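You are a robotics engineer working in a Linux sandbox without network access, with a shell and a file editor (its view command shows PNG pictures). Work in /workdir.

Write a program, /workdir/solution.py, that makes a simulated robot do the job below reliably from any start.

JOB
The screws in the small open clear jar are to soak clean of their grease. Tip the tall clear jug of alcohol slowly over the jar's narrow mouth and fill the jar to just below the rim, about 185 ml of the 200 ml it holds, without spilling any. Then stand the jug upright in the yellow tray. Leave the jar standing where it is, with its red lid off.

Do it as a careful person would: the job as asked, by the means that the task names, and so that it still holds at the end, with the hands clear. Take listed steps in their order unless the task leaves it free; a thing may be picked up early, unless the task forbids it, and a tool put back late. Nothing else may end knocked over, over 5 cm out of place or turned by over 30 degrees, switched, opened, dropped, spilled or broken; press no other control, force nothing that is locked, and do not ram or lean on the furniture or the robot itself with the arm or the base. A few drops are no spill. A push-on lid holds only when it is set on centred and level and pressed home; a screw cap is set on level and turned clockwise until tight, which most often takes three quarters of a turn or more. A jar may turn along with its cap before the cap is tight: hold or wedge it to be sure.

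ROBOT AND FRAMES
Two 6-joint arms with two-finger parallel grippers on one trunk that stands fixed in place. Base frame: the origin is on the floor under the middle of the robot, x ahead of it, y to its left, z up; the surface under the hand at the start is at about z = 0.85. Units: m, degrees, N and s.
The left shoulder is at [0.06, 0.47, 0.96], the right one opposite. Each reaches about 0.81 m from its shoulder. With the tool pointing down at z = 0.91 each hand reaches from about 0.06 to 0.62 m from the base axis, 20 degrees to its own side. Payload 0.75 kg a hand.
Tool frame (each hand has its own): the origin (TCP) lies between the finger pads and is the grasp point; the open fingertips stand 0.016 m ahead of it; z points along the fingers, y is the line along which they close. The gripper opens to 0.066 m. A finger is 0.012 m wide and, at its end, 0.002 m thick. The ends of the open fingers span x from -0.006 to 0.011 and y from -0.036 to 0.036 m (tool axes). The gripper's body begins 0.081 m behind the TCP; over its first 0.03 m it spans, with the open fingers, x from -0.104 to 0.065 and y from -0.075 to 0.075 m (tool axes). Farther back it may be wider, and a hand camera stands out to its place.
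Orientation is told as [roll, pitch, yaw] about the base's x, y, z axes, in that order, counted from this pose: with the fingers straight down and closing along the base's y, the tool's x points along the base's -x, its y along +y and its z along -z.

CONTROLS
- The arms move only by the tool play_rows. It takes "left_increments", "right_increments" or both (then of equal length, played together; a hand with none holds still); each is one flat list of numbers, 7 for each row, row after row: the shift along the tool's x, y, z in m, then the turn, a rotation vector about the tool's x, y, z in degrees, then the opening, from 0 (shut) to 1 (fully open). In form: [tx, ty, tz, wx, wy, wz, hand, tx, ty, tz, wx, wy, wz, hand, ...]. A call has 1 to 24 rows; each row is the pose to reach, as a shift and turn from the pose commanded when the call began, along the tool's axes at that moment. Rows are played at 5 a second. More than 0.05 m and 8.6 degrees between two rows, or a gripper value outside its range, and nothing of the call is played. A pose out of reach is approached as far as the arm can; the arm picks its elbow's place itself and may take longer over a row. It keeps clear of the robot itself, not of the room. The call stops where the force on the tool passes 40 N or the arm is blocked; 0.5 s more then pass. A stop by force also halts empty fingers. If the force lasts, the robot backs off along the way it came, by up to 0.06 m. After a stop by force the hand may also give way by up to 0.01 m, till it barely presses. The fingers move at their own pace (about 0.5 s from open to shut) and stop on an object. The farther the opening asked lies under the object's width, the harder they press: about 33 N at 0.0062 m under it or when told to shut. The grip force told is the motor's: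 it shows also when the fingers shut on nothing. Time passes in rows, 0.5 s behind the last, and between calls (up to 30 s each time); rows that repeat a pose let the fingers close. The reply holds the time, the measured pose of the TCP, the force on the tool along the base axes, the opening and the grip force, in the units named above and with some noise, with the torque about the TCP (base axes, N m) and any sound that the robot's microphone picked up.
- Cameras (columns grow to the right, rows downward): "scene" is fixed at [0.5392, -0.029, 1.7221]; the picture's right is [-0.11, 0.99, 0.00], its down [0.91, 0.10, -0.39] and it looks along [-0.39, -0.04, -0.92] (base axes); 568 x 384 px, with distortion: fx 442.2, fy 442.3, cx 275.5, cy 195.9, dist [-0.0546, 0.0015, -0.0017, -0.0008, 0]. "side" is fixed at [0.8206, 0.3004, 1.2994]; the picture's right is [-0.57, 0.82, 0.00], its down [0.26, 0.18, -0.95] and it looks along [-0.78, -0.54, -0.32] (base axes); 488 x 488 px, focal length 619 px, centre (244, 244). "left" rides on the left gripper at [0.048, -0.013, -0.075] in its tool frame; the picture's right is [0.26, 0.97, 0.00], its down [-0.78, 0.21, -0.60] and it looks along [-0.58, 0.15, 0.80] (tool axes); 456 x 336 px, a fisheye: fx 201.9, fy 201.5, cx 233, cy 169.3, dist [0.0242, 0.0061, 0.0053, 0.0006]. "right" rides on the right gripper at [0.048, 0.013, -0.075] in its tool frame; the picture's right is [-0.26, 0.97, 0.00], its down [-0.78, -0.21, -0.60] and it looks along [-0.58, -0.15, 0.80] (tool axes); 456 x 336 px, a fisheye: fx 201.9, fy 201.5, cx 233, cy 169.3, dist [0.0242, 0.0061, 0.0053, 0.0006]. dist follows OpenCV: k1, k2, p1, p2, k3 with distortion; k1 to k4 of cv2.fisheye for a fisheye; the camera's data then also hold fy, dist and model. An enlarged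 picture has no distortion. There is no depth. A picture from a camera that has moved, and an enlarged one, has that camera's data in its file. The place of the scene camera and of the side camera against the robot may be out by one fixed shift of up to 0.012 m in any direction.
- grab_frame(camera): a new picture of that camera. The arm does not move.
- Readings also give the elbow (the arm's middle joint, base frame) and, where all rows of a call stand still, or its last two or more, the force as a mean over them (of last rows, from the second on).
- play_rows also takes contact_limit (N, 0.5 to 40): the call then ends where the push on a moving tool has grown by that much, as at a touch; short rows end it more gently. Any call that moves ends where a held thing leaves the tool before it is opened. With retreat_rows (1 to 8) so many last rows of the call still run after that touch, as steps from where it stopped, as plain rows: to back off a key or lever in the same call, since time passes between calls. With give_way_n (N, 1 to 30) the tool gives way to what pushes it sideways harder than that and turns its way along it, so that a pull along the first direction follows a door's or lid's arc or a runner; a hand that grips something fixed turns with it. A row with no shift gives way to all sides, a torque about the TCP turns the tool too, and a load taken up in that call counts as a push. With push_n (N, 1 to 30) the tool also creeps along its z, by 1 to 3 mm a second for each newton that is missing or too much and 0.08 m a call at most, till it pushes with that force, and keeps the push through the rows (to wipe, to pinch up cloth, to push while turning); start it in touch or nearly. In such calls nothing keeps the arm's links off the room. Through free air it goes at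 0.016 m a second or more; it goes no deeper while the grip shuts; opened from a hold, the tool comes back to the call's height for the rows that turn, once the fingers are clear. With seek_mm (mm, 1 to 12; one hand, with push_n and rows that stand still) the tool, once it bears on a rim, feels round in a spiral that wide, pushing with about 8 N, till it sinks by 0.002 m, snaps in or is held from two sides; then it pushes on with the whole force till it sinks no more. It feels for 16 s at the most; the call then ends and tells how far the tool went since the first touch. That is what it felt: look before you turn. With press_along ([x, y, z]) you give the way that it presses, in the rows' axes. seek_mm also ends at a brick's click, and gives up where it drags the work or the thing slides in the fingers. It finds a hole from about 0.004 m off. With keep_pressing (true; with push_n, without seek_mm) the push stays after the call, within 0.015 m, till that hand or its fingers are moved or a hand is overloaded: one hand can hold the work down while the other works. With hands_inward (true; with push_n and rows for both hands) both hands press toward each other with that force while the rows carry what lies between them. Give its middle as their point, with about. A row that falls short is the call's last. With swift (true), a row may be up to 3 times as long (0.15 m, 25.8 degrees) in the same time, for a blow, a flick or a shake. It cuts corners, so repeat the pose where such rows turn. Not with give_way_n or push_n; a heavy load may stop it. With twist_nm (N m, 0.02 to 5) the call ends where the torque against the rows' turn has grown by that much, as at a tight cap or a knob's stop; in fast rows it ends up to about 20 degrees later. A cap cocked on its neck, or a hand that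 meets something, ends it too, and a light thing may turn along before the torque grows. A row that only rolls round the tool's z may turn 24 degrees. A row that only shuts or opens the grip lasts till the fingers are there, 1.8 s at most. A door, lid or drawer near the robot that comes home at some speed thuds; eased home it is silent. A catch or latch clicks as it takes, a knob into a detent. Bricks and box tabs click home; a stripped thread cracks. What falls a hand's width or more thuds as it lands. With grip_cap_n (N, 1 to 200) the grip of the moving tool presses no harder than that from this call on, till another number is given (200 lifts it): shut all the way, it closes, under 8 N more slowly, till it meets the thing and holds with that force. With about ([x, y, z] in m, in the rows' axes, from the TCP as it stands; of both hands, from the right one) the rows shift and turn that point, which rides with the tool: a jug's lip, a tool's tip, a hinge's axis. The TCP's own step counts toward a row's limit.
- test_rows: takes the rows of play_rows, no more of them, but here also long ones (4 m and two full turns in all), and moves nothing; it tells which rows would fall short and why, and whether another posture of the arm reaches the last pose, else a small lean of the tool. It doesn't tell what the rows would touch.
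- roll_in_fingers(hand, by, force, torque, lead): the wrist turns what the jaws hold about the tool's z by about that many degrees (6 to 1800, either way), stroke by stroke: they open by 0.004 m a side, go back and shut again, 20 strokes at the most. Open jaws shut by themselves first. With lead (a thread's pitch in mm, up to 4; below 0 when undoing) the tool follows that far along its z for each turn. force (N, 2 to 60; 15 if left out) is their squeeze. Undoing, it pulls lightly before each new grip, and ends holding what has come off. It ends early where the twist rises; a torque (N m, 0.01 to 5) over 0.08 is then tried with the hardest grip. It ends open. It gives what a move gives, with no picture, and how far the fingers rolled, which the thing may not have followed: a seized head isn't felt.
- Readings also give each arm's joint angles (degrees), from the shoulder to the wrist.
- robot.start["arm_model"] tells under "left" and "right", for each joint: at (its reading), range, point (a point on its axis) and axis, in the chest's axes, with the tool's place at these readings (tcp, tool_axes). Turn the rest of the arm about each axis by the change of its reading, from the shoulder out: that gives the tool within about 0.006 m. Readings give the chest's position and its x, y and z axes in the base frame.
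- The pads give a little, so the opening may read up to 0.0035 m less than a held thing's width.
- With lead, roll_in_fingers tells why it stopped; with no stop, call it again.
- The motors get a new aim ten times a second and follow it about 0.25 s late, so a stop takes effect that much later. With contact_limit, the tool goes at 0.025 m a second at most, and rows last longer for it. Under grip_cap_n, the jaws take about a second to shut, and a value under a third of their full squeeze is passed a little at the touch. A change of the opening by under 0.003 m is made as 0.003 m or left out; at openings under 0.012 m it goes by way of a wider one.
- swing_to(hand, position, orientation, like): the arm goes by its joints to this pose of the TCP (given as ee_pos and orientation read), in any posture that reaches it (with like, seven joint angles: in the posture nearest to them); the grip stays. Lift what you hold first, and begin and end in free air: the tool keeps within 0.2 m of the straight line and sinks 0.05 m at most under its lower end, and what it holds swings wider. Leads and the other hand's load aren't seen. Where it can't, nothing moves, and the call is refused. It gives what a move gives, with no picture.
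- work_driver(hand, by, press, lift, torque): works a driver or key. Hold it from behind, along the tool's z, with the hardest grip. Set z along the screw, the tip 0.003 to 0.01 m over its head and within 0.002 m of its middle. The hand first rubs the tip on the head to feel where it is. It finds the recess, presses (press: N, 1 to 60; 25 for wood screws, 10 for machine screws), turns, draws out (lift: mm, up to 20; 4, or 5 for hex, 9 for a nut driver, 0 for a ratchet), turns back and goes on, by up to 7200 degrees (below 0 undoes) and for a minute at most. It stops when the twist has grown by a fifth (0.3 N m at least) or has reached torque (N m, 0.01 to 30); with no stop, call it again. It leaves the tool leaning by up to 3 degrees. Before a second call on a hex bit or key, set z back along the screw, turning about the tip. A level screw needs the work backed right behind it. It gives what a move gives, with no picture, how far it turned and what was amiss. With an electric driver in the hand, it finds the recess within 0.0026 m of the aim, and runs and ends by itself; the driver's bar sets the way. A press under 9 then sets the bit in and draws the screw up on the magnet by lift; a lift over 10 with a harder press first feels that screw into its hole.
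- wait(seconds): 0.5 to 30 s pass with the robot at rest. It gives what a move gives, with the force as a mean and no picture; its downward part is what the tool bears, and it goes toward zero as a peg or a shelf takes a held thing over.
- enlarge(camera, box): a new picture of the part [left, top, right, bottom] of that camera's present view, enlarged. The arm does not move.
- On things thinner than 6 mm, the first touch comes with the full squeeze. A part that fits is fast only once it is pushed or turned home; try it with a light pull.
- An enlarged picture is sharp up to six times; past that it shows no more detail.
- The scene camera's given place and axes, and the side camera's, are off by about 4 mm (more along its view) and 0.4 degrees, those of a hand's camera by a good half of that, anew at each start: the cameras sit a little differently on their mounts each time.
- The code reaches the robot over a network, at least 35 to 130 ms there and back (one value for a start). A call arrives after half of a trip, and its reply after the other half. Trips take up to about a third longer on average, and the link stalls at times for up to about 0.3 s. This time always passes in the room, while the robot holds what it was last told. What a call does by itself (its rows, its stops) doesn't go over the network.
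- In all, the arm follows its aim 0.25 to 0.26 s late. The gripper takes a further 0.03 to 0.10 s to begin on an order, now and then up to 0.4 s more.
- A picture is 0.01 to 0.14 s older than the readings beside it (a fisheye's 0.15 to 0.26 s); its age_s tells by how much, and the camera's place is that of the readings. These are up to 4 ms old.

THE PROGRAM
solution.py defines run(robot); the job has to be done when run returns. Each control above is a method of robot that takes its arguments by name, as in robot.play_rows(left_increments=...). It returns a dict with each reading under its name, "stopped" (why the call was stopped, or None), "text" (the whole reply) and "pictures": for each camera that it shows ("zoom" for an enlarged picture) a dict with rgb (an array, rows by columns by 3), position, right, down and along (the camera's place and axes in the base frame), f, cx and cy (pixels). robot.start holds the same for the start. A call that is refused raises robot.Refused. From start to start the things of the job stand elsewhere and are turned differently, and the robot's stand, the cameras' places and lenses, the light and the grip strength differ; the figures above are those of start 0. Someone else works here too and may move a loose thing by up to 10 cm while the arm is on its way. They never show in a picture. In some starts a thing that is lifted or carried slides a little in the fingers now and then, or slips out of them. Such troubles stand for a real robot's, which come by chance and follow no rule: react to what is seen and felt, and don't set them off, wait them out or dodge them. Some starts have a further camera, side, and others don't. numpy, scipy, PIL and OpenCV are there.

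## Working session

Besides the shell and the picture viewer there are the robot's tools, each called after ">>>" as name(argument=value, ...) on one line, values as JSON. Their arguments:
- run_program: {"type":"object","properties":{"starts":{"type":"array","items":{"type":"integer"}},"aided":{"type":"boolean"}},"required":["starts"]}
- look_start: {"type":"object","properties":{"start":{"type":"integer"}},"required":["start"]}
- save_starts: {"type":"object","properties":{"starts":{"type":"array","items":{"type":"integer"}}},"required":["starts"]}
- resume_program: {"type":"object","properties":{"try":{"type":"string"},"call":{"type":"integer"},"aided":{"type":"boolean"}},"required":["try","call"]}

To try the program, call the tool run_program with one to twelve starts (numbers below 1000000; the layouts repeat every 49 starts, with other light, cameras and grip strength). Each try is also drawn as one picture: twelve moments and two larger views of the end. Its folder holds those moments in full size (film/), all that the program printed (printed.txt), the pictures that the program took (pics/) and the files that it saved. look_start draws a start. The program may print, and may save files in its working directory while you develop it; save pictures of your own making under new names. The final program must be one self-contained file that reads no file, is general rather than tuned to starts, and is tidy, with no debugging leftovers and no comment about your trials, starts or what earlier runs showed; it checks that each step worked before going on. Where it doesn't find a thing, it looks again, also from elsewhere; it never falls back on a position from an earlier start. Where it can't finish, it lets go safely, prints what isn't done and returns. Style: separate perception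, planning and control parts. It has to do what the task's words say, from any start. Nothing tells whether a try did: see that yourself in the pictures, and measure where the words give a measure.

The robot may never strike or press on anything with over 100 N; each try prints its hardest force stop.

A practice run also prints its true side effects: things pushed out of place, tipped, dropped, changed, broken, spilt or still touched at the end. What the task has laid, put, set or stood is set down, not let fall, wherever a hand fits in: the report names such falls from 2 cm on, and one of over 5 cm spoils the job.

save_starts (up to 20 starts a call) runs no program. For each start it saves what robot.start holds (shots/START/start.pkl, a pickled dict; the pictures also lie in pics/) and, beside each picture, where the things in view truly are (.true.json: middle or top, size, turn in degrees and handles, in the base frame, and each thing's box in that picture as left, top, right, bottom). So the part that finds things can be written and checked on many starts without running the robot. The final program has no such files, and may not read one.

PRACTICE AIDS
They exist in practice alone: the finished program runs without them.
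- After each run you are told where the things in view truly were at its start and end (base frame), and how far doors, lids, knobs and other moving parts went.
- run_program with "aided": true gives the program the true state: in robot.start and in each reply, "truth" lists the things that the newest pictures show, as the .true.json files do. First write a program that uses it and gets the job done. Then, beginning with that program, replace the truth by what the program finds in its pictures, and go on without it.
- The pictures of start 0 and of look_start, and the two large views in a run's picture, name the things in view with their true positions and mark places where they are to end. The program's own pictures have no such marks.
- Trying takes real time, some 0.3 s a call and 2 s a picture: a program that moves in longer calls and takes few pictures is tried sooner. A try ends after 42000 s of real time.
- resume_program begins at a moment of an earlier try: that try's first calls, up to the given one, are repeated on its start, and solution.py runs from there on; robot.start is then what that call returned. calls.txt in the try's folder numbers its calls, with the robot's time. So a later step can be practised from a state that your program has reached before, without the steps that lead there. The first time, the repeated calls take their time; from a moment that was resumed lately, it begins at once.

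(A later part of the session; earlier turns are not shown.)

View /workdir/my/a.png

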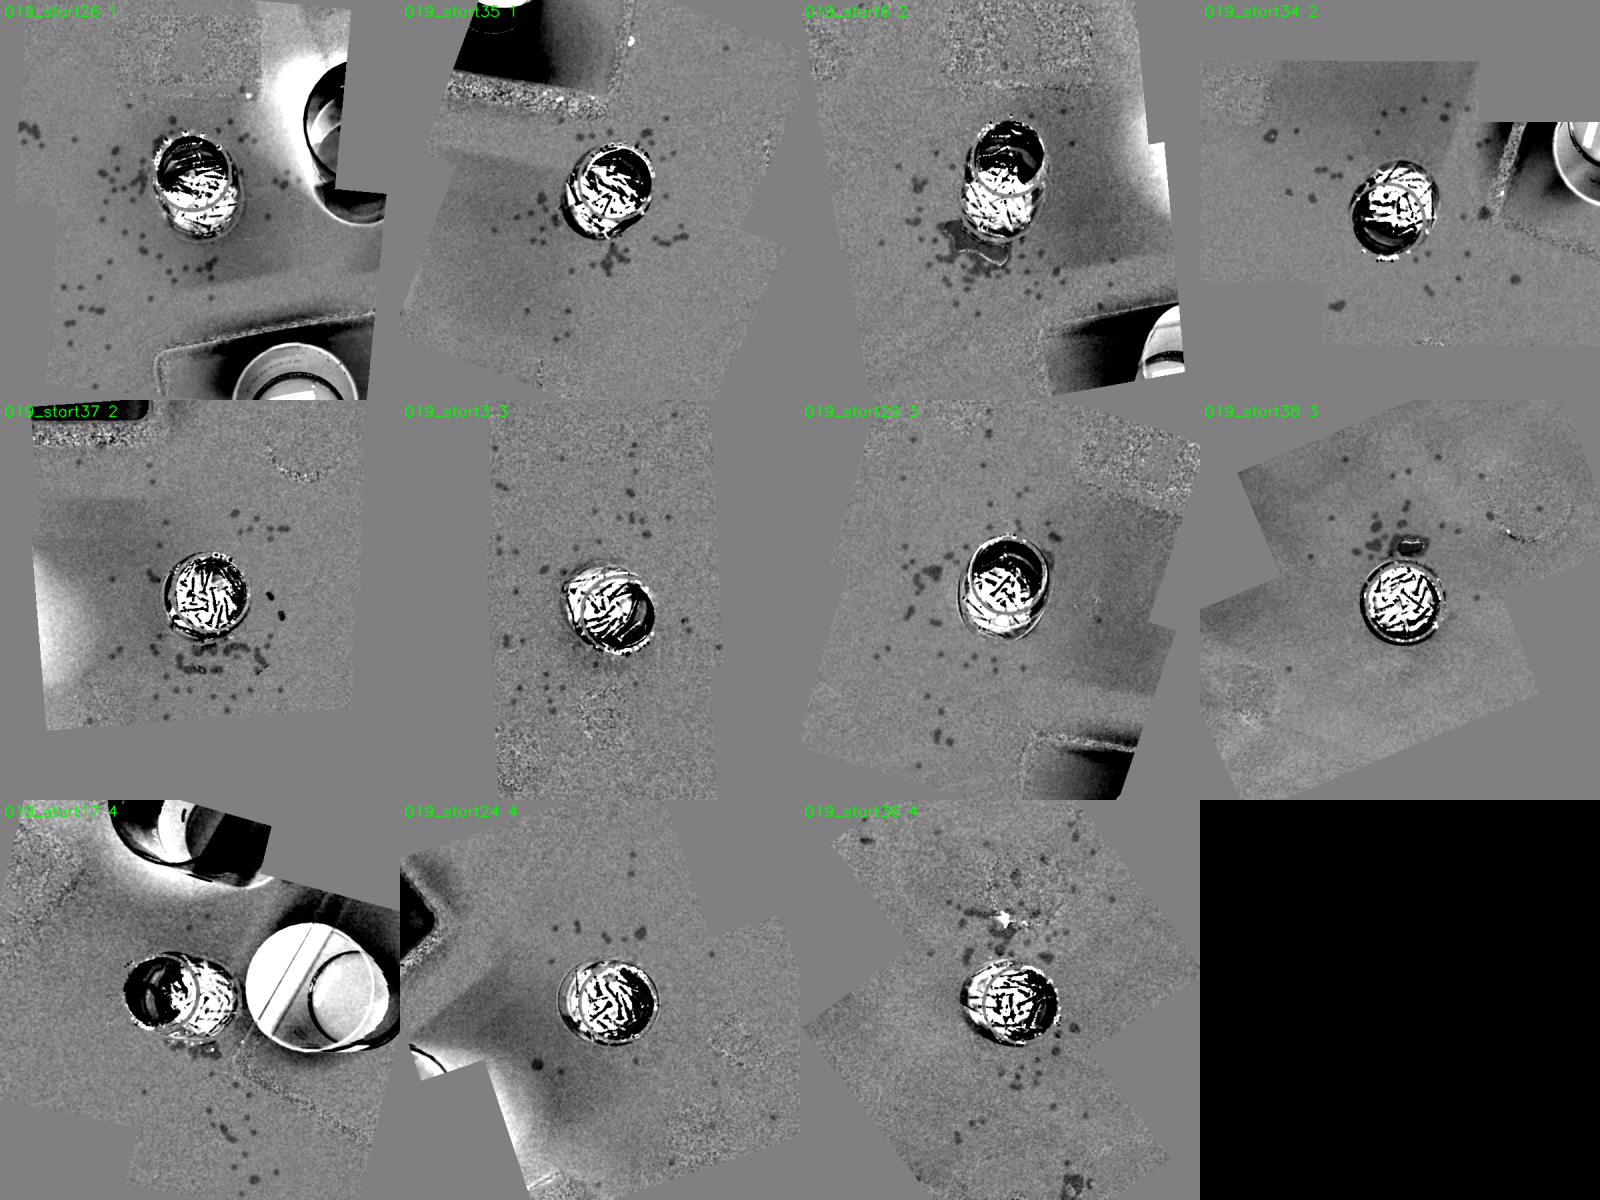

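```bash
cd /workdir; grep -vE "search_jug|find_tray" runs/019_start28/log.txt | awk '/plan_leg/{n++} n>=2' | cut -c1-170 | head -100
```

```text
 50.4 #43 plan_leg right lean 20 pours False tray False cost 4.3 (0.87s)
 57.1 #44 follow right n 17 err [-3.4  2.3 -0.5] 0.9 ease 15 z 1.0557 F 16 (0.01s)
 57.1 #45 jug_surface 52.0 V 284 score 0.50 (0.01s)
 59.4 #46 follow right n 7 err [-2.4  1.7  0.5] 0.5 ease 49 z 0.9985 F 6 (0.01s)
 59.4 #47 jug_surface 52.5 V 282 score 0.50 (0.01s)
 59.4 #47 reach_for offset [  3.6 -12.1   0.5] up [-0.0075  0.0131  0.9999] (0.37s)
 62.2 #48 follow right n 10 err [0.1 2.5 0.3] 0.1 ease 40 z 0.9422 F 4 (0.01s)
 65.2 #52 search_held_jug [-1.1  2.9  1.5] q 0.56 (0.59s)
 65.2 #52 track centre [ -0.8 -39.3 -27.7] axis [-0.345 -0.029 -0.938] depth 27.4 q 0.56 gap 0.0056 tilt 1.0 1 (0.62s)
 67.5 #53 follow right n 5 err [-1.6 -1.2 -4.1] 0.9 ease 40 z 0.9609 F 13 (0.01s)
 67.5 #54 track centre [ -0.7 -39.3 -27.7] axis [-0.343 -0.031 -0.939] depth 27.4 q 0.56 gap 0.0056 tilt 1.1 1 (0.03s)
 68.7 #55 follow right n 2 err [-0.6 -1.7 -2.1] 0.4 ease 45 z 0.9630 F 13 (0.00s)
 68.7 #56 track centre [ -0.7 -39.2 -27.7] axis [-0.343 -0.031 -0.939] depth 27.5 q 0.56 gap 0.0056 tilt 1.1 1 (0.03s)
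 68.7 #57 track centre [ -0.7 -39.2 -27.7] axis [-0.342 -0.031 -0.939] depth 27.5 q 0.56 gap 0.0056 tilt 1.1 1 (0.03s)
 71.7 #58 follow right n 9 err [-3.9  0.4  1. ] 0.5 ease 33 z 0.9661 F 27 (0.01s)
 71.7 #59 track centre [  0.6 -40.  -26.6] axis [-0.284 -0.036 -0.958] depth 26.7 q 0.52 gap 0.005 tilt 3.1 3 (0.03s)
 72.8 #60 follow right n 2 err [ 0.7 -0.5  0.4] 0.3 ease 27 z 0.9596 F 28 (0.00s)
 72.8 #61 track centre [  0.7 -40.  -26.9] axis [-0.281 -0.036 -0.959] depth 27.0 q 0.55 gap 0.005 tilt 0.2 0 (0.03s)
 74.2 #62 follow right n 3 err [0.7 0.5 1. ] 0.4 ease 27 z 0.9560 F 2 (0.00s)
 75.4 #63 follow right n 3 err [1.2 0.2 0.2] 0.2 ease 28 z 0.9502 F 8 (0.00s)
 76.7 #64 follow right n 3 err [-0.3  1.5 -1.5] 0.5 ease 29 z 0.9435 F 10 (0.00s)
 77.9 #65 follow right n 3 err [1.5 0.5 3.1] 0.5 ease 30 z 0.9431 F 14 (0.00s)
 79.1 #66 follow right n 3 err [2.3 2.1 7.1] 1.0 ease 31 z 0.9421 F 22 (0.00s)
 85.2 #69 follow right n 9 err [-0.2 -0.5  7.5] 0.9 ease 17 z 1.0024 F 10 (0.01s)
 87.1 #70 follow right n 6 err [-0.3 -0.2  3.6] 0.7 ease 18 z 1.0750 F 7 (0.01s)
 87.1 #70 let_go  (0.02s)
 87.1 #70 set_down at [441.9 -27.6 969.3] vs plan [ 1.9  2.4 -0.7] (0.08s)
 92.6 #71 follow right n 24 err [ 3.8 -4.4  0.4] 0.9 ease 14 z 1.1506 F 13 (0.01s)
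 92.6 #76 survey jug [442.3 -27.  970. ] jar [475.6 183.  917. ] tray [317.6  49.8 879.7] (1.18s)
 92.6 #76 plan_leg left lean 30 pours False tray False cost 2.6 (0.83s)
 98.2 #77 follow left n 13 err [-2.  -3.2  1.3] 0.7 ease 15 z 1.1248 F 16 (0.01s)
101.4 #78 follow left n 13 err [-3.9 -1.6  3.6] 0.6 ease 32 z 1.0521 F 13 (0.01s)
101.4 #79 jug_surface 52.5 V 282 score 0.57 (0.01s)
104.0 #80 follow left n 8 err [-3.3 -1.5  1.6] 0.3 ease 15 z 1.0250 F 16 (0.01s)
104.0 #81 jug_surface 52.0 V 284 score 0.61 (0.01s)
104.0 #81 reach_for offset [  1.6 -16.   18.9] up [-0.0167  0.114   0.9933] (0.39s)
106.8 #82 follow left n 10 err [-2.  -0.1  0.9] 0.4 ease 15 z 0.9662 F 7 (0.01s)
108.0 #84 follow left n 2 err [0.3 0.8 0.8] 0.3 ease 28 z 0.9640 F 27 (0.00s)
110.9 #88 search_held_jug [-5.4 -0.3 -0.1] q 0.54 (0.61s)
110.9 #88 track centre [ -2.2  38.1 -26. ] axis [-0.489  0.019 -0.872] depth 24.5 q 0.54 gap 0.0066 tilt 1.4 1 (0.64s)
113.3 #89 follow left n 5 err [ 1.2  3.2 -9.6] 1.3 ease 25 z 0.9812 F 13 (0.01s)
113.3 #90 track centre [ -2.1  38.3 -25.7] axis [-0.485  0.024 -0.874] depth 24.4 q 0.55 gap 0.0066 tilt 0.9 1 (0.03s)
114.4 #91 follow left n 2 err [ 1.5  1.8 -3.1] 0.8 ease 23 z 0.9876 F 12 (0.01s)
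114.4 #92 track centre [ -2.   38.4 -25.7] axis [-0.484  0.025 -0.875] depth 24.5 q 0.56 gap 0.0066 tilt 0.9 0 (0.03s)
114.4 #93 track centre [ -2.   38.4 -25.8] axis [-0.484  0.025 -0.875] depth 24.5 q 0.55 gap 0.0066 tilt 0.9 0 (0.03s)
118.8 #94 follow SETBACK the left arm was stopped (stopped in row 14 (left hand): the held thing left the tool; the commanded pose is now the measured one)
121.0 #95 follow left n 8 err [-0.4  0.6  4.1] 0.9 ease 40 z 1.1181 F 10 (0.26s)
122.7 #96 follow left n 5 err [1.  0.4 1.9] 0.7 ease 49 z 1.1656 F 8 (0.13s)
122.7 #96 let_go  (0.40s)
126.7 #97 follow left n 17 err [2.4 1.6 0.3] 0.9 ease 14 z 1.1505 F 12 (0.24s)
131.1 #104 follow left n 7 err [-0.7 -0.9  1. ] 0.4 ease 9 z 1.2131 F 16 (0.14s)
135.2 #109 follow left n 9 err [-2.6 -3.9  0.2] 0.9 ease 9 z 1.2123 F 20 (0.14s)
140.8 #114 follow left n 15 err [ 2.   1.1 -0.8] 1.5 ease 10 z 1.1494 F 12 (0.23s)
142.8 #115 follow right n 7 err [ 2.2  1.3 -1.1] 0.6 ease 9 z 1.2110 F 18 (0.12s)
147.1 #120 follow right n 9 err [-3.3  3.1  1.3] 0.7 ease 9 z 1.2134 F 22 (0.16s)
152.7 #125 follow right n 15 err [ 3.4 -1.2 -1.7] 0.9 ease 9 z 1.1485 F 14 (0.22s)
152.7 #125 survey SETBACK no camera shows the jug
156.9 #132 follow left n 7 err [-0.9  0.4  0.1] 0.8 ease 9 z 1.2122 F 15 (0.10s)
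161.0 #137 follow left n 9 err [-3.5 -3.4  1.2] 0.7 ease 9 z 1.2133 F 20 (0.05s)
166.3 #142 follow left n 15 err [ 2.4  0.5 -0.7] 1.1 ease 9 z 1.1495 F 12 (0.06s)
168.3 #143 follow right n 7 err [-0.6 -1.4 -1.9] 0.7 ease 9 z 1.2102 F 17 (0.04s)
172.7 #148 follow right n 9 err [-6.2  0.7  2.8] 0.5 ease 9 z 1.2149 F 22 (0.05s)
177.8 #152 follow right n 15 err [ 1.3 -1.  -0.2] 0.9 ease 9 z 1.1500 F 15 (0.07s)
177.8 #152 survey SETBACK no camera shows the jug
182.3 #159 follow left n 7 err [0.1 0.9 0.8] 0.7 ease 9 z 1.2129 F 16 (0.05s)
186.7 #164 follow left n 9 err [-4.9 -1.2  0.9] 0.7 ease 9 z 1.2130 F 18 (0.05s)
192.0 #169 follow left n 15 err [ 2.6  1.4 -1. ] 0.9 ease 9 z 1.1492 F 13 (0.07s)
194.0 #170 follow right n 7 err [ 1.6 -1.7 -0.6] 0.8 ease 9 z 1.2115 F 18 (0.04s)
198.3 #175 follow right n 9 err [-7.7  0.7  2.7] 0.6 ease 9 z 1.2148 F 20 (0.05s)
203.5 #179 follow right n 15 err [ 3.  -1.6 -0.3] 0.9 ease 9 z 1.1499 F 14 (0.07s)
203.5 #179 survey SETBACK no camera shows the jug
208.1 #186 follow left n 7 err [-2.2  0.3 -0.3] 0.5 ease 9 z 1.2118 F 15 (0.04s)
212.6 #191 follow left n 9 err [-3.2 -2.3  2.6] 0.6 ease 9 z 1.2147 F 21 (0.04s)
218.2 #196 follow left n 15 err [ 0.3  0.8 -1.4] 0.9 ease 9 z 1.1488 F 12 (0.06s)
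220.2 #197 follow right n 7 err [-0.4 -1.6 -1.3] 0.9 ease 9 z 1.2108 F 14 (0.04s)
224.7 #202 follow right n 9 err [-5.7  3.3  3.5] 0.8 ease 9 z 1.2156 F 24 (0.04s)
230.2 #206 follow right n 15 err [ 1.6 -1.2 -1.2] 0.8 ease 9 z 1.1490 F 14 (0.06s)
230.2 #206 survey SETBACK no camera shows the jug or the tray
235.4 #213 follow left n 7 err [-1.3  2.1  0.9] 0.7 ease 9 z 1.2130 F 12 (0.05s)
240.2 #218 follow left n 9 err [-3.  -2.7  0.2] 0.5 ease 8 z 1.2123 F 19 (0.05s)
246.1 #223 follow left n 15 err [ 1.5  0.6 -0.2] 1.2 ease 9 z 1.1500 F 13 (0.07s)
248.1 #224 follow right n 7 err [-0.3 -2.5 -1.4] 0.5 ease 9 z 1.2107 F 18 (0.04s)
252.7 #229 follow right n 9 err [-6.9 -0.7  0.9] 0.5 ease 9 z 1.2130 F 22 (0.05s)
258.3 #233 follow right n 15 err [ 3.1 -1.7  0.5] 0.7 ease 9 z 1.1507 F 13 (0.07s)
258.3 #233 survey SETBACK no camera shows the jug or the tray
258.3 #233 end real 10318
```

```bash
cd /workdir; ls; ls src exp tools; wc -l src/*; cat tools/build.sh; cat exp/x19.py
```

```text
exp
my
old
pics
runs
shots
solution.py
src
start0
tools
exp:
base.py
dev.py
dev2.py
dev3.py
dev4.py
e1.py
e2.py
e3.py
e4.py
e5.py
e6.py
sweep1.py
x18.py
x19.py

src:
a_geometry.py
b_fit.py
c_bench.py
d_liquid.py
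e_kinematics.py
f_plan.py
g_arm.py
h_survey.py
i_carry.py
j_pour.py
k_job.py

tools:
build.sh
ed.py
lib.py
list.py
mont.py
pic.py
runs.py
tile.py
zooms.py
  171 src/a_geometry.py
  327 src/b_fit.py
  122 src/c_bench.py
   91 src/d_liquid.py
   98 src/e_kinematics.py
  378 src/f_plan.py
  139 src/g_arm.py
   65 src/h_survey.py
  200 src/i_carry.py
  230 src/j_pour.py
   98 src/k_job.py
 1919 total
#!/bin/bash
# usage: build.sh [extra files]
cd /workdir; python - "$@" <<'P'
import sys,glob
parts=[open(f).read().strip('\n') for f in sorted(glob.glob('src/*.py'))+sys.argv[1:]]
open('solution.py','w').write('\n\n\n'.join(parts)+'\n')
compile(open('solution.py').read(),'solution.py','exec')
P
STYLE={28:1,26:1,35:1,6:2,34:2,37:2,3:3,29:3,38:3,17:4,24:4,36:4}.get(START,1)
if STYLE==2: AIM_AHEAD=[-0.002,-0.007]
if STYLE==3: ONSET_RATE,ONSET_TILT,TIP_RATE=14.0,4.0,6.5;AIM_AHEAD=[0.0,-0.005]
if STYLE==4: WALL_CLEARANCE,PORTION_SINK=0.002,0.005
log('style',STYLE)
```

```bash
cd /workdir; cat src/a_geometry.py src/b_fit.py
```

```text
"""Fill the screw jar with alcohol from the jug, then stand the jug in the yellow tray.

The jug is too wide for the gripper, so one hand pinches its wall at the rim and pours over the opposite side,
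while the other hand's camera watches the lip and the level in the jar. Lengths are in metres, angles in degrees
unless noted, and poses are 4 x 4 matrices in the base frame.
"""
import time
from collections import Counter

import cv2
import numpy as np
from scipy.spatial.transform import Rotation

# ================================================================ the things

TABLE_Z = 0.85
JUG_HEIGHT, JUG_RIM_R, JUG_FOOT_R, JUG_WALL = 0.120, 0.042, 0.037, 0.002
JUG_TAPER = (JUG_RIM_R - JUG_FOOT_R) / JUG_HEIGHT
JAR_HEIGHT, JAR_BODY_R, JAR_NECK_R = 0.0825, 0.033, 0.025
RING_HEIGHT, RING_R = 0.067, 0.0265
RING_TO_MOUTH = JAR_HEIGHT - RING_HEIGHT
TRAY_HALF, TRAY_HEIGHT, TRAY_FLOOR = np.array([0.10, 0.07]), 0.030, 0.003

# ================================================================ geometry

UP = np.array([0.0, 0.0, 1.0])


def norm(v):
    return np.linalg.norm(v, axis=-1)


def dot(a, b):
    return (a * b).sum(-1)


def unit(v):
    v = np.asarray(v, float)
    return v / (norm(v)[..., None] + 1e-12)


def heading(degrees):
    a = np.radians(degrees)
    return np.stack([np.cos(a), np.sin(a), np.zeros_like(a)], -1)


def azimuth(v):
    return np.degrees(np.arctan2(v[..., 1], v[..., 0]))


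def wrapped(degrees):
    return (degrees + 180) % 360 - 180


def angle_between(a, b):
    return np.degrees(np.arccos(np.clip(dot(unit(a), unit(b)), -1, 1)))


def turn(axis, degrees):
    vectors = unit(axis) * np.radians(degrees)[..., None]
    return Rotation.from_rotvec(vectors.reshape(-1, 3)).as_matrix().reshape(vectors.shape + (3,))


def turn_onto(a, b):
    """The least rotation that takes direction a to direction b."""
    return turn(np.cross(a, b), angle_between(a, b))


def pose(R, p):
    p = np.asarray(p, float)
    T = np.zeros(np.broadcast_shapes(R.shape[:-2], p.shape[:-1]) + (4, 4))
    T[..., :3, :3], T[..., :3, 3], T[..., 3, 3] = R, p, 1
    return T


def standing(centre, axis=UP):
    return pose(turn_onto(UP, axis), centre)


def origin(T):
    return T[..., :3, 3]


def axis_of(T):
    return T[..., :3, 2]


def shifted(T, d):
    return pose(T[..., :3, :3], origin(T) + d)


def inverse(T):
    return np.linalg.inv(T)


def apply(T, points):
    """One point or a list of points, carried by one pose or by many."""
    points = np.asarray(points, float)
    moved = np.atleast_2d(points) @ np.swapaxes(T[..., :3, :3], -1, -2) + origin(T)[..., None, :]
    return moved[..., 0, :] if points.ndim == 1 else moved


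def blend(A, B, s):
    """Poses at the fractions s of the straight way from A to B."""
    s = np.asarray(s)[:, None]
    w = Rotation.from_matrix(A[:3, :3].T @ B[:3, :3]).as_rotvec()
    return pose(A[:3, :3] @ Rotation.from_rotvec(w * s).as_matrix(), (1 - s) * origin(A) + s * origin(B))


def eased(count):
    """Fractions of a way that starts and ends gently, one a step."""
    return 0.5 - 0.5 * np.cos(np.pi * np.arange(1, count + 1) / count)


def separation(A, B):
    """Distance and angle between poses."""
    cosine = ((A[..., :3, :3] * B[..., :3, :3]).sum((-1, -2)) - 1) / 2
    return norm(origin(A) - origin(B)), np.degrees(np.arccos(np.clip(cosine, -1, 1)))


def spokes(axis, count, first=(1.0, 0.1, 0.0)):
    """Unit vectors evenly spaced round an axis."""
    a = unit(first - dot(first, axis) * axis)
    t = np.linspace(0, 2 * np.pi, count, endpoint=False)[:, None]
    return np.cos(t) * a + np.sin(t) * np.cross(axis, a)


def mesh(*ranges):
    """All combinations of values from several ranges, one a row."""
    return np.stack(np.meshgrid(*ranges, indexing="ij"), -1).reshape(-1, len(ranges))


def cylinder_points(levels, count=12):
    """Points on circles round the z axis, given as (height, radius)."""
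    return np.concatenate([z * UP + r * spokes(UP, count) for z, r in levels])


JUG_POINTS = cylinder_points([(0, JUG_RIM_R), (-JUG_HEIGHT, JUG_FOOT_R)], 16)
JAR_POINTS = cylinder_points([(RING_TO_MOUTH, JAR_NECK_R), (0, 0.028), (-0.017, JAR_BODY_R), (-0.04, JAR_BODY_R),
                              (-RING_HEIGHT, JAR_BODY_R)])


def jug_pose(lip, yaw, tilt, up=UP):
    """The jug with its lip at a point, tipped by tilt towards the direction yaw. Its x axis points at the lip."""
    R = turn_onto(UP, up) @ turn(UP, yaw) @ turn([0, 1, 0], tilt)
    return pose(R, lip - JUG_RIM_R * R[..., :, 0])


def lip_of(jug, up):
    """The lowest point of the tipped jug's rim."""
    return origin(jug) + JUG_RIM_R * unit(dot(axis_of(jug), up) * axis_of(jug) - up)


def facing(ring, jug):
    """The ring's pose, turned about its axis till x points the way the jug is tipped."""
    up = axis_of(ring)
    aside = unit(np.cross(up, axis_of(jug)))
    return pose(np.column_stack([np.cross(aside, up), aside, up]), origin(ring))


def lip_state(ring, jug):
    """How far the lip lies ahead of, beside and above the ring's centre, and the jug's tilt."""
    up = axis_of(ring)
    return np.append(apply(inverse(facing(ring, jug)), lip_of(jug, up)), angle_between(up, axis_of(jug)))


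def ring_for(state, jug, up):
    """The ring's pose that puts the jug into a lip state, with its axis as near to up as that allows."""
    up = turn(np.cross(axis_of(jug), up), state[3]) @ axis_of(jug)
    ring = facing(standing(np.zeros(3), up), jug)
    return shifted(ring, lip_of(jug, up) - apply(ring, state[:3]))

# ================================================================ perception: pictures and outline fits

class View:
    """One picture with its camera model."""

    def __init__(self, picture):
        self.rgb = np.asarray(picture["rgb"], np.float32)
        self.height, self.width = self.rgb.shape[:2]
        self.position = np.asarray(picture["position"], float)
        self.axes = unit(np.array([picture["right"], picture["down"], picture["along"]], float))
        self.f = np.array([picture["f"], picture.get("fy") or picture["f"]], float)
        self.centre = np.array([picture["cx"], picture["cy"]], float)
        self.dist = picture.get("dist")
        self.fisheye = picture.get("model") == "fisheye"

    def project(self, points):
        c = (np.asarray(points, float) - self.position) @ self.axes.T
        xy, z = c[..., :2], c[..., 2:]
        if self.fisheye:
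            r = norm(xy)[..., None] + 1e-12
            a = np.arctan2(r, z)
            k, a2 = self.dist, a * a
            xy = xy / r * a * (1 + a2 * (k[0] + a2 * (k[1] + a2 * (k[2] + a2 * k[3]))))
        else:
            xy = xy / np.maximum(z, 1e-4)
            if self.dist is not None:
                k1, k2, p1, p2, k3 = self.dist
                x, y = np.moveaxis(np.clip(xy, -1.5, 1.5), -1, 0)
                r2 = x * x + y * y
                g = 1 + r2 * (k1 + r2 * (k2 + r2 * k3))
                xy = np.stack([x * g + 2 * p1 * x * y + p2 * (r2 + 2 * x * x),
                               y * g + p1 * (r2 + 2 * y * y) + 2 * p2 * x * y], -1)
        return xy * self.f + self.centre

    def pose(self):
        return pose(Rotation.from_matrix(self.axes.T).as_matrix(), self.position)

    def doubt(self):
        """How far off a thing's distance and lean (radians) may seem: more so from a hand than from a fixed place."""
        return (0.02, 0.08) if self.fisheye else (0.0, 0.005)

    def at_height(self, point, z):
        """Where the line of sight through a point meets a height."""
        return self.position + (point - self.position) * (z - self.position[2]) / (point[2] - self.position[2])

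    def pixels_per_metre(self, point):
        return float(self.f[0] / norm(point - self.position))

    def inside(self, uv, margin=1.0):
        return ((uv > margin) & (uv < np.array([self.width, self.height]) - margin)).all(-1)

    def box_around(self, point, reach):
        """The square of pixels that covers this much to each side of a point, kept inside the picture."""
        half = int(np.clip(reach * self.pixels_per_metre(point), 16, self.height // 2 - 1))
        u, v = np.clip(self.project(point), half, np.array([self.width, self.height]) - half).astype(int)
        return [int(u - half), int(v - half), int(u + half), int(v + half)]

    def channels(self, blur):
        return np.moveaxis(cv2.GaussianBlur(self.rgb, (0, 0), blur), -1, 0)

    def redness(self):
        r, g, b = self.channels(0.6)
        return np.clip((r - g - np.maximum(g - b, 0)) / (r + g + b + 30), 0, 1)

    def tints(self):
        """How yellow and how blue each pixel is, whatever its brightness."""
        r, g, b = self.channels(0.8) + 8
        return np.dstack([(2 * g - r - b) / (r + g + b), np.log(b / r)])

    def lit(self):
        """1 where the picture shows something other than the black robot or the lens's dark border."""
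        brightest = cv2.GaussianBlur(self.rgb.max(-1), (0, 0), 1.0)
        return (brightest > 0.3 * np.percentile(brightest[::4, ::4], 85)).astype(np.float32)


def sample(image, uv):
    """Image values at continuous pixel positions of any shape; zero outside."""
    flat = np.clip(uv.reshape(-1, 2) - 0.5, -9, 9999).astype(np.float32)
    count, width = len(flat), 1024
    flat = np.concatenate([flat, np.zeros((-count % width, 2), np.float32)]).reshape(-1, width, 2)
    values = cv2.remap(image, flat, None, cv2.INTER_LINEAR)
    return values.reshape((-1,) + image.shape[2:])[:count].reshape(uv.shape[:-1] + image.shape[2:])


def trace(view, points, tangents):
    """Pixel positions and unit normals of a space curve."""
    uv = view.project(points)
    t = unit(view.project(points + 1e-4 * tangents) - uv)
    return uv, np.stack([t[..., 1], -t[..., 0]], -1)


def fit_outline(view, guess, curves, evidence, widths, doubt):
    """Pulls a thing's outline onto the picture; returns its pose and the evidence at each point of the outline.

    curves(pose) gives points and tangents, evidence(uv, normals) a number from 0 to 1 for each place. widths are
    the capture ranges in pixels, coarse to fine; doubt is that about the guess's place, lean and spin (radians).
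    """
    def beside(uv, normals, offsets):
        return evidence(uv[:, None] + normals[:, None] * offsets[:, None], normals[:, None])

    x, T = np.zeros(6), guess
    prior = 1 / np.repeat(doubt, [3, 2, 1]) ** 2
    for width in np.repeat(widths, 4):
        points, tangents = curves(T)
        uv, normals = trace(view, points, tangents)
        offsets = np.linspace(-2.5, 2.5, 21) * width
        pull = beside(uv, normals, offsets) ** 2 * np.exp(-0.5 * (offsets / width) ** 2)
        miss = (pull * offsets).sum(1) / (pull.sum(1) + 1e-9)
        weight = pull.max(1) / (0.5 * width + 0.5) ** 2
        slope = dot(view.project(points[:, None] + 1e-4 * np.eye(3)) - uv[:, None], normals[:, None]) / 1e-4
        J = np.hstack([slope, np.cross(points - origin(T), slope)])
        x += np.linalg.solve(J.T * weight @ J + np.diag(prior), 1.3 * J.T @ (weight * miss) - prior * x)
        T = pose(cv2.Rodrigues(x[3:])[0] @ guess[:3, :3], origin(guess) + x[:3])
    return T, beside(*trace(view, *curves(T)), np.array([-0.7, 0, 0.7]) * widths[-1]).max(1)


def placed_scores(view, placed, tangents, evidence):
    """The mean evidence for each of many placings of one curve."""
    return np.concatenate([evidence(*trace(view, part, tangents)).mean(1)
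                           for part in np.array_split(placed, 1 + len(placed) // 2000)])


def distinct_best(scores, places, count, apart):
    """Indices of the highest scores whose places lie apart."""
    scores, found = scores.ravel().copy(), []
    for _ in range(count):
        found.append(int(scores.argmax()))
        scores[norm(places - places[found[-1]]) <= apart] = -np.inf
    return found


def sight_grid(view, point, across, along, step):
    """Shifts of a point, finely spaced across the line of sight and coarsely along it."""
    sight = unit(point - view.position)
    s = np.arange(-int(across / step), int(across / step) + 1) * step
    grid = mesh(s, s, np.arange(-int(along / step / 4), int(along / step / 4) + 1) * step * 4)
    return grid[norm(grid[:, :2]) <= across] @ np.array([*spokes(sight, 4, view.axes[0])[:2], sight])


# ================================================================ perception: the jar, by the red ring on its neck

def ring_curve(ring):
    s = spokes(axis_of(ring), 72)
    return origin(ring) + RING_R * s, np.cross(axis_of(ring), s)


def ring_evidence(view, scale, blur=0.0):
    """By how much a thin line is redder than both its sides."""
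    red = cv2.GaussianBlur(view.redness(), (0, 0), max(blur, 0.1))
    half = max(0.0035 * scale, 2.0) + blur

    def evidence(uv, normals):
        sides = np.maximum(sample(red, uv + half * normals), sample(red, uv - half * normals))
        return np.tanh(np.maximum(sample(red, uv) - sides, 0) / 0.08)
    return evidence


def fit_ring(view, guess, across=0.0, along=0.0, lean=0.003):
    """The ring's pose near a guess, and the share of the ring that is seen."""
    if across:
        step = max(0.002, across / 22)
        scale = view.pixels_per_metre(origin(guess))
        points, tangents = ring_curve(guess)
        shifts = sight_grid(view, origin(guess), across, along, step)
        scores = placed_scores(view, points[::2] + shifts[:, None], tangents[::2],
                               ring_evidence(view, scale, 0.4 * step * scale))
        guess = shifted(guess, shifts[scores.argmax()])
    scale = view.pixels_per_metre(origin(guess))
    widths = np.maximum(np.array([0.003, 0.002, 0.0015]) * scale, 1.0)
    ring, seen = fit_outline(view, guess, ring_curve, ring_evidence(view, scale), widths,
                             (max(along, 0.01), lean, lean))
    return ring, float((seen > 0.4).mean())


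# ================================================================ perception: the jug, by its outline

def jug_curves(view, jug):
    """The jug's rim (both its edges where they show), its two sides and the outer edge of its foot.

    Each curve runs so that its normal in the picture points away from the jug's wall.
    """
    eye, centre, axis = view.position, origin(jug), axis_of(jug)
    above = (eye - centre) @ axis
    out = unit(eye - centre - above * axis)
    side = np.cross(axis, out)
    graze = np.arccos(np.clip((JUG_RIM_R + above * JUG_TAPER) / ((eye - centre) @ out + 1e-9), -1, 0.98))
    s = spokes(axis, 48, out)
    points, tangents = [centre + JUG_RIM_R * s], [np.cross(s, axis) * np.copysign(1, above)]
    if view.fisheye or (axis[2] > 0.97 and above > 0.45 * norm(eye - centre)):
        points.append(centre + (JUG_RIM_R - JUG_WALL) * s)
        tangents.append(-tangents[0])
    depth = np.linspace(0.04, 0.96, 18)[:, None] * JUG_HEIGHT
    for sign in (1, -1):
        n = np.cos(graze) * out + sign * np.sin(graze) * side
        points.append(centre - depth * axis + (JUG_RIM_R - depth * JUG_TAPER) * n)
        tangents.append(np.tile(-sign * (axis + JUG_TAPER * n), (len(depth), 1)))
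    a, sign = np.linspace(-0.85, 0.85, 16)[:, None] * graze, np.copysign(1, above + JUG_HEIGHT)
    n = sign * np.cos(a) * out + np.sin(a) * side
    points.append(centre - (JUG_HEIGHT - 0.001) * axis + JUG_FOOT_R * n)
    tangents.append(sign * np.cross(n, axis))
    return np.concatenate(points), np.concatenate(tangents)


def jug_evidence(view, blur=0.7):
    """Colour steps across a curve, where the side towards the jug's wall is not the black robot."""
    image = np.log(cv2.GaussianBlur(view.rgb, (0, 0), blur) + 20)
    tint = image - 0.6 * image.mean(-1, keepdims=True)
    lit = view.lit()

    def step(uv, way):
        return norm(sample(tint, uv + blur * way) - sample(tint, uv - blur * way))

    def evidence(uv, normals):
        edge = np.maximum(step(uv, normals) - step(uv, normals[..., ::-1] * [1, -1]), 0)
        return edge / (edge + 0.04) * sample(lit, uv - 1.5 * normals) * view.inside(uv, 2)
    return evidence


def refine_jug(view, guesses, doubt=(0.006, 0.08, 0.08)):
    """The best of the fits from several guesses, and the share of the outline that it finds."""
    evidence = jug_evidence(view)
    widths = np.maximum(np.array([0.002, 0.001, 0.0005]) * view.pixels_per_metre(origin(guesses[0])), 0.8)
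    fits = [fit_outline(view, guess, lambda T: jug_curves(view, T), evidence, widths, doubt)
            for guess in guesses]
    jug, seen = max(fits, key=lambda fit: fit[1].mean())
    return jug, float(seen.mean())


def search_jug(view, guesses, shifts, step, doubt):
    """The best fit near any of some poses, each tried at shifts that lie a step apart; and the fit's quality."""
    coarse = jug_evidence(view, max(0.7, 0.5 * step * view.pixels_per_metre(origin(guesses[0]))))
    found = []
    for guess in guesses:
        points, tangents = jug_curves(view, guess)
        scores = placed_scores(view, points[::2] + shifts[:, None], tangents[::2], coarse)
        found += [(scores[i], shifted(guess, shifts[i])) for i in distinct_best(scores, shifts, 4, 0.005)]
    return refine_jug(view, [jug for _, jug in sorted(found, key=lambda item: -item[0])[:16]], doubt)


def fit_jug(view, guess, across, along, lean):
    """The jug's pose (origin in the middle of its rim) within some distance of a guess, and the fit's quality."""
    step = max(0.0015, across / 16)
    return search_jug(view, [guess], sight_grid(view, origin(guess), across, along, step), step,
                      (max(along, 0.01), lean, lean))


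def can_be_held(jug, tool):
    """Whether the jug's wall passes between the finger pads."""
    pinch = apply(inverse(jug), origin(tool))
    return -0.014 < -pinch[2] < 0.045 and abs(norm(pinch[:2]) - JUG_RIM_R - JUG_TAPER * pinch[2] + 0.002) < 0.008


def search_held_jug(view, jug, tool):
    """The held jug after it may have turned about the pinch, settled between the pads or slid along its own axis."""
    moves = mesh(np.linspace(-6, 6, 5), np.linspace(-16, 16, 9), np.linspace(-18, 18, 7), [-3.5, 0, 3.5],
                 np.arange(-4, 37, 4.0))
    across, pinch = tool[:3, 1], origin(tool)
    axes = np.array([unit(np.cross(across, axis_of(jug))), across, axis_of(jug)])
    turns = Rotation.from_rotvec(moves[:, :3] @ axes, degrees=True).as_matrix()
    changes = pose(turns, pinch - turns @ pinch + (moves[:, 3:4] * across - moves[:, 4:] * (turns @ axes[2])) / 1000)
    points, tangents = jug_curves(view, jug)
    scores = placed_scores(view, apply(changes, points[::2]), tangents[::2], jug_evidence(view, 2.0))
    fits = [refine_jug(view, [guess]) for guess in (jug, *(changes[distinct_best(scores, moves, 14, 8.1)] @ jug))]
    return max([fit for fit in fits if can_be_held(fit[0], tool)] or [(jug, 0.0)], key=lambda fit: fit[1])


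# ================================================================ perception: the lip over the jar

LIP_STEP = 0.002


def consensus(values, doubts):
    """The weighted mean of the measurements that agree best, and which of them those are."""
    values, doubts = np.array(values), np.array(doubts)
    trials = np.linspace(values.min(), values.max(), 60)[:, None]
    likeliest = trials[(np.exp(-0.5 * ((trials - values) / doubts) ** 2) / doubts).sum(1).argmax()]
    agree = np.abs(values - likeliest) < 2.5 * doubts
    return float(np.average(values, weights=agree / doubts ** 2)), agree


def swivelled(jug, up, yaws, tilts):
    """The tipped jug, turned about its lip by each of some yaws and tilts."""
    yaw, tilt = mesh(yaws, tilts).T
    lip, turns = lip_of(jug, up), turn(up, yaw) @ turn(np.cross(up, axis_of(jug)), tilt)
    return pose(turns, lip - turns @ lip) @ jug


class Sighting:
    """The lip's state in a picture from the side, which shows all of it well but the sideways offset.

    That offset lies along the camera's line of sight, and other cameras are asked for it.
    """

    def __init__(self, view, ring, guess, reach):
        guesses = swivelled(guess, axis_of(ring), np.linspace(-10, 10, 5), [-2.0, 2.0])
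        jug, self.quality = search_jug(view, guesses, sight_grid(view, origin(guess), reach, 0.012, LIP_STEP),
                                       LIP_STEP, (0.01, 0.05, 0.05))
        self.state = lip_state(ring, jug)
        eye = np.append(apply(inverse(facing(ring, jug)), view.position), 0)
        self.way = eye / eye[1]

    def at(self, beside):
        """The state on the line of sight that has this sideways offset."""
        return self.state + (beside - self.state[1]) * self.way

    def from_hand(self, view, jug, up):
        """The offset at which the pouring hand's camera shows the far part of the ring, or None."""
        offsets = np.arange(-0.03, 0.03, 0.0005)
        ring = ring_for(self.at(0.0), jug, up)
        points, tangents = ring_curve(ring)
        scale = view.pixels_per_metre(origin(ring))
        scores = placed_scores(view, points - offsets[:, None, None] * (ring[:3, :3] @ self.way[:3]), tangents,
                               ring_evidence(view, scale, 0.001 * scale))
        best = offsets[scores.argmax()]
        return best if scores.max() > 0.14 and abs(best) < 0.028 else None

    def from_above(self, view, jar, yaw, beside, reach):
        """The offset and tilt in the scene camera, against where that last saw the jar, with the fit's quality."""
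        ring, state = pose(turn(UP, yaw), jar), self.at(beside)
        guesses = swivelled(jug_pose(apply(ring, state[:3]), yaw, state[3]), UP, [-5.0, 0.0, 5.0], [0.0])
        shifts = mesh(np.arange(-reach, reach, LIP_STEP), np.arange(-2, 3) * LIP_STEP) @ [self.way[:3], [1, 0, 0]]
        jug, quality = search_jug(view, guesses, shifts @ ring[:3, :3].T, LIP_STEP, (0.01, 0.03, 0.03))
        for _ in range(2):
            lip = apply(inverse(facing(ring, jug)), view.at_height(lip_of(jug, UP), jar[2] + state[2]))
            state = self.at(lip[1])
        return lip[1], angle_between(UP, axis_of(jug)), quality * (abs(lip[0] - state[0]) < 0.007)
```

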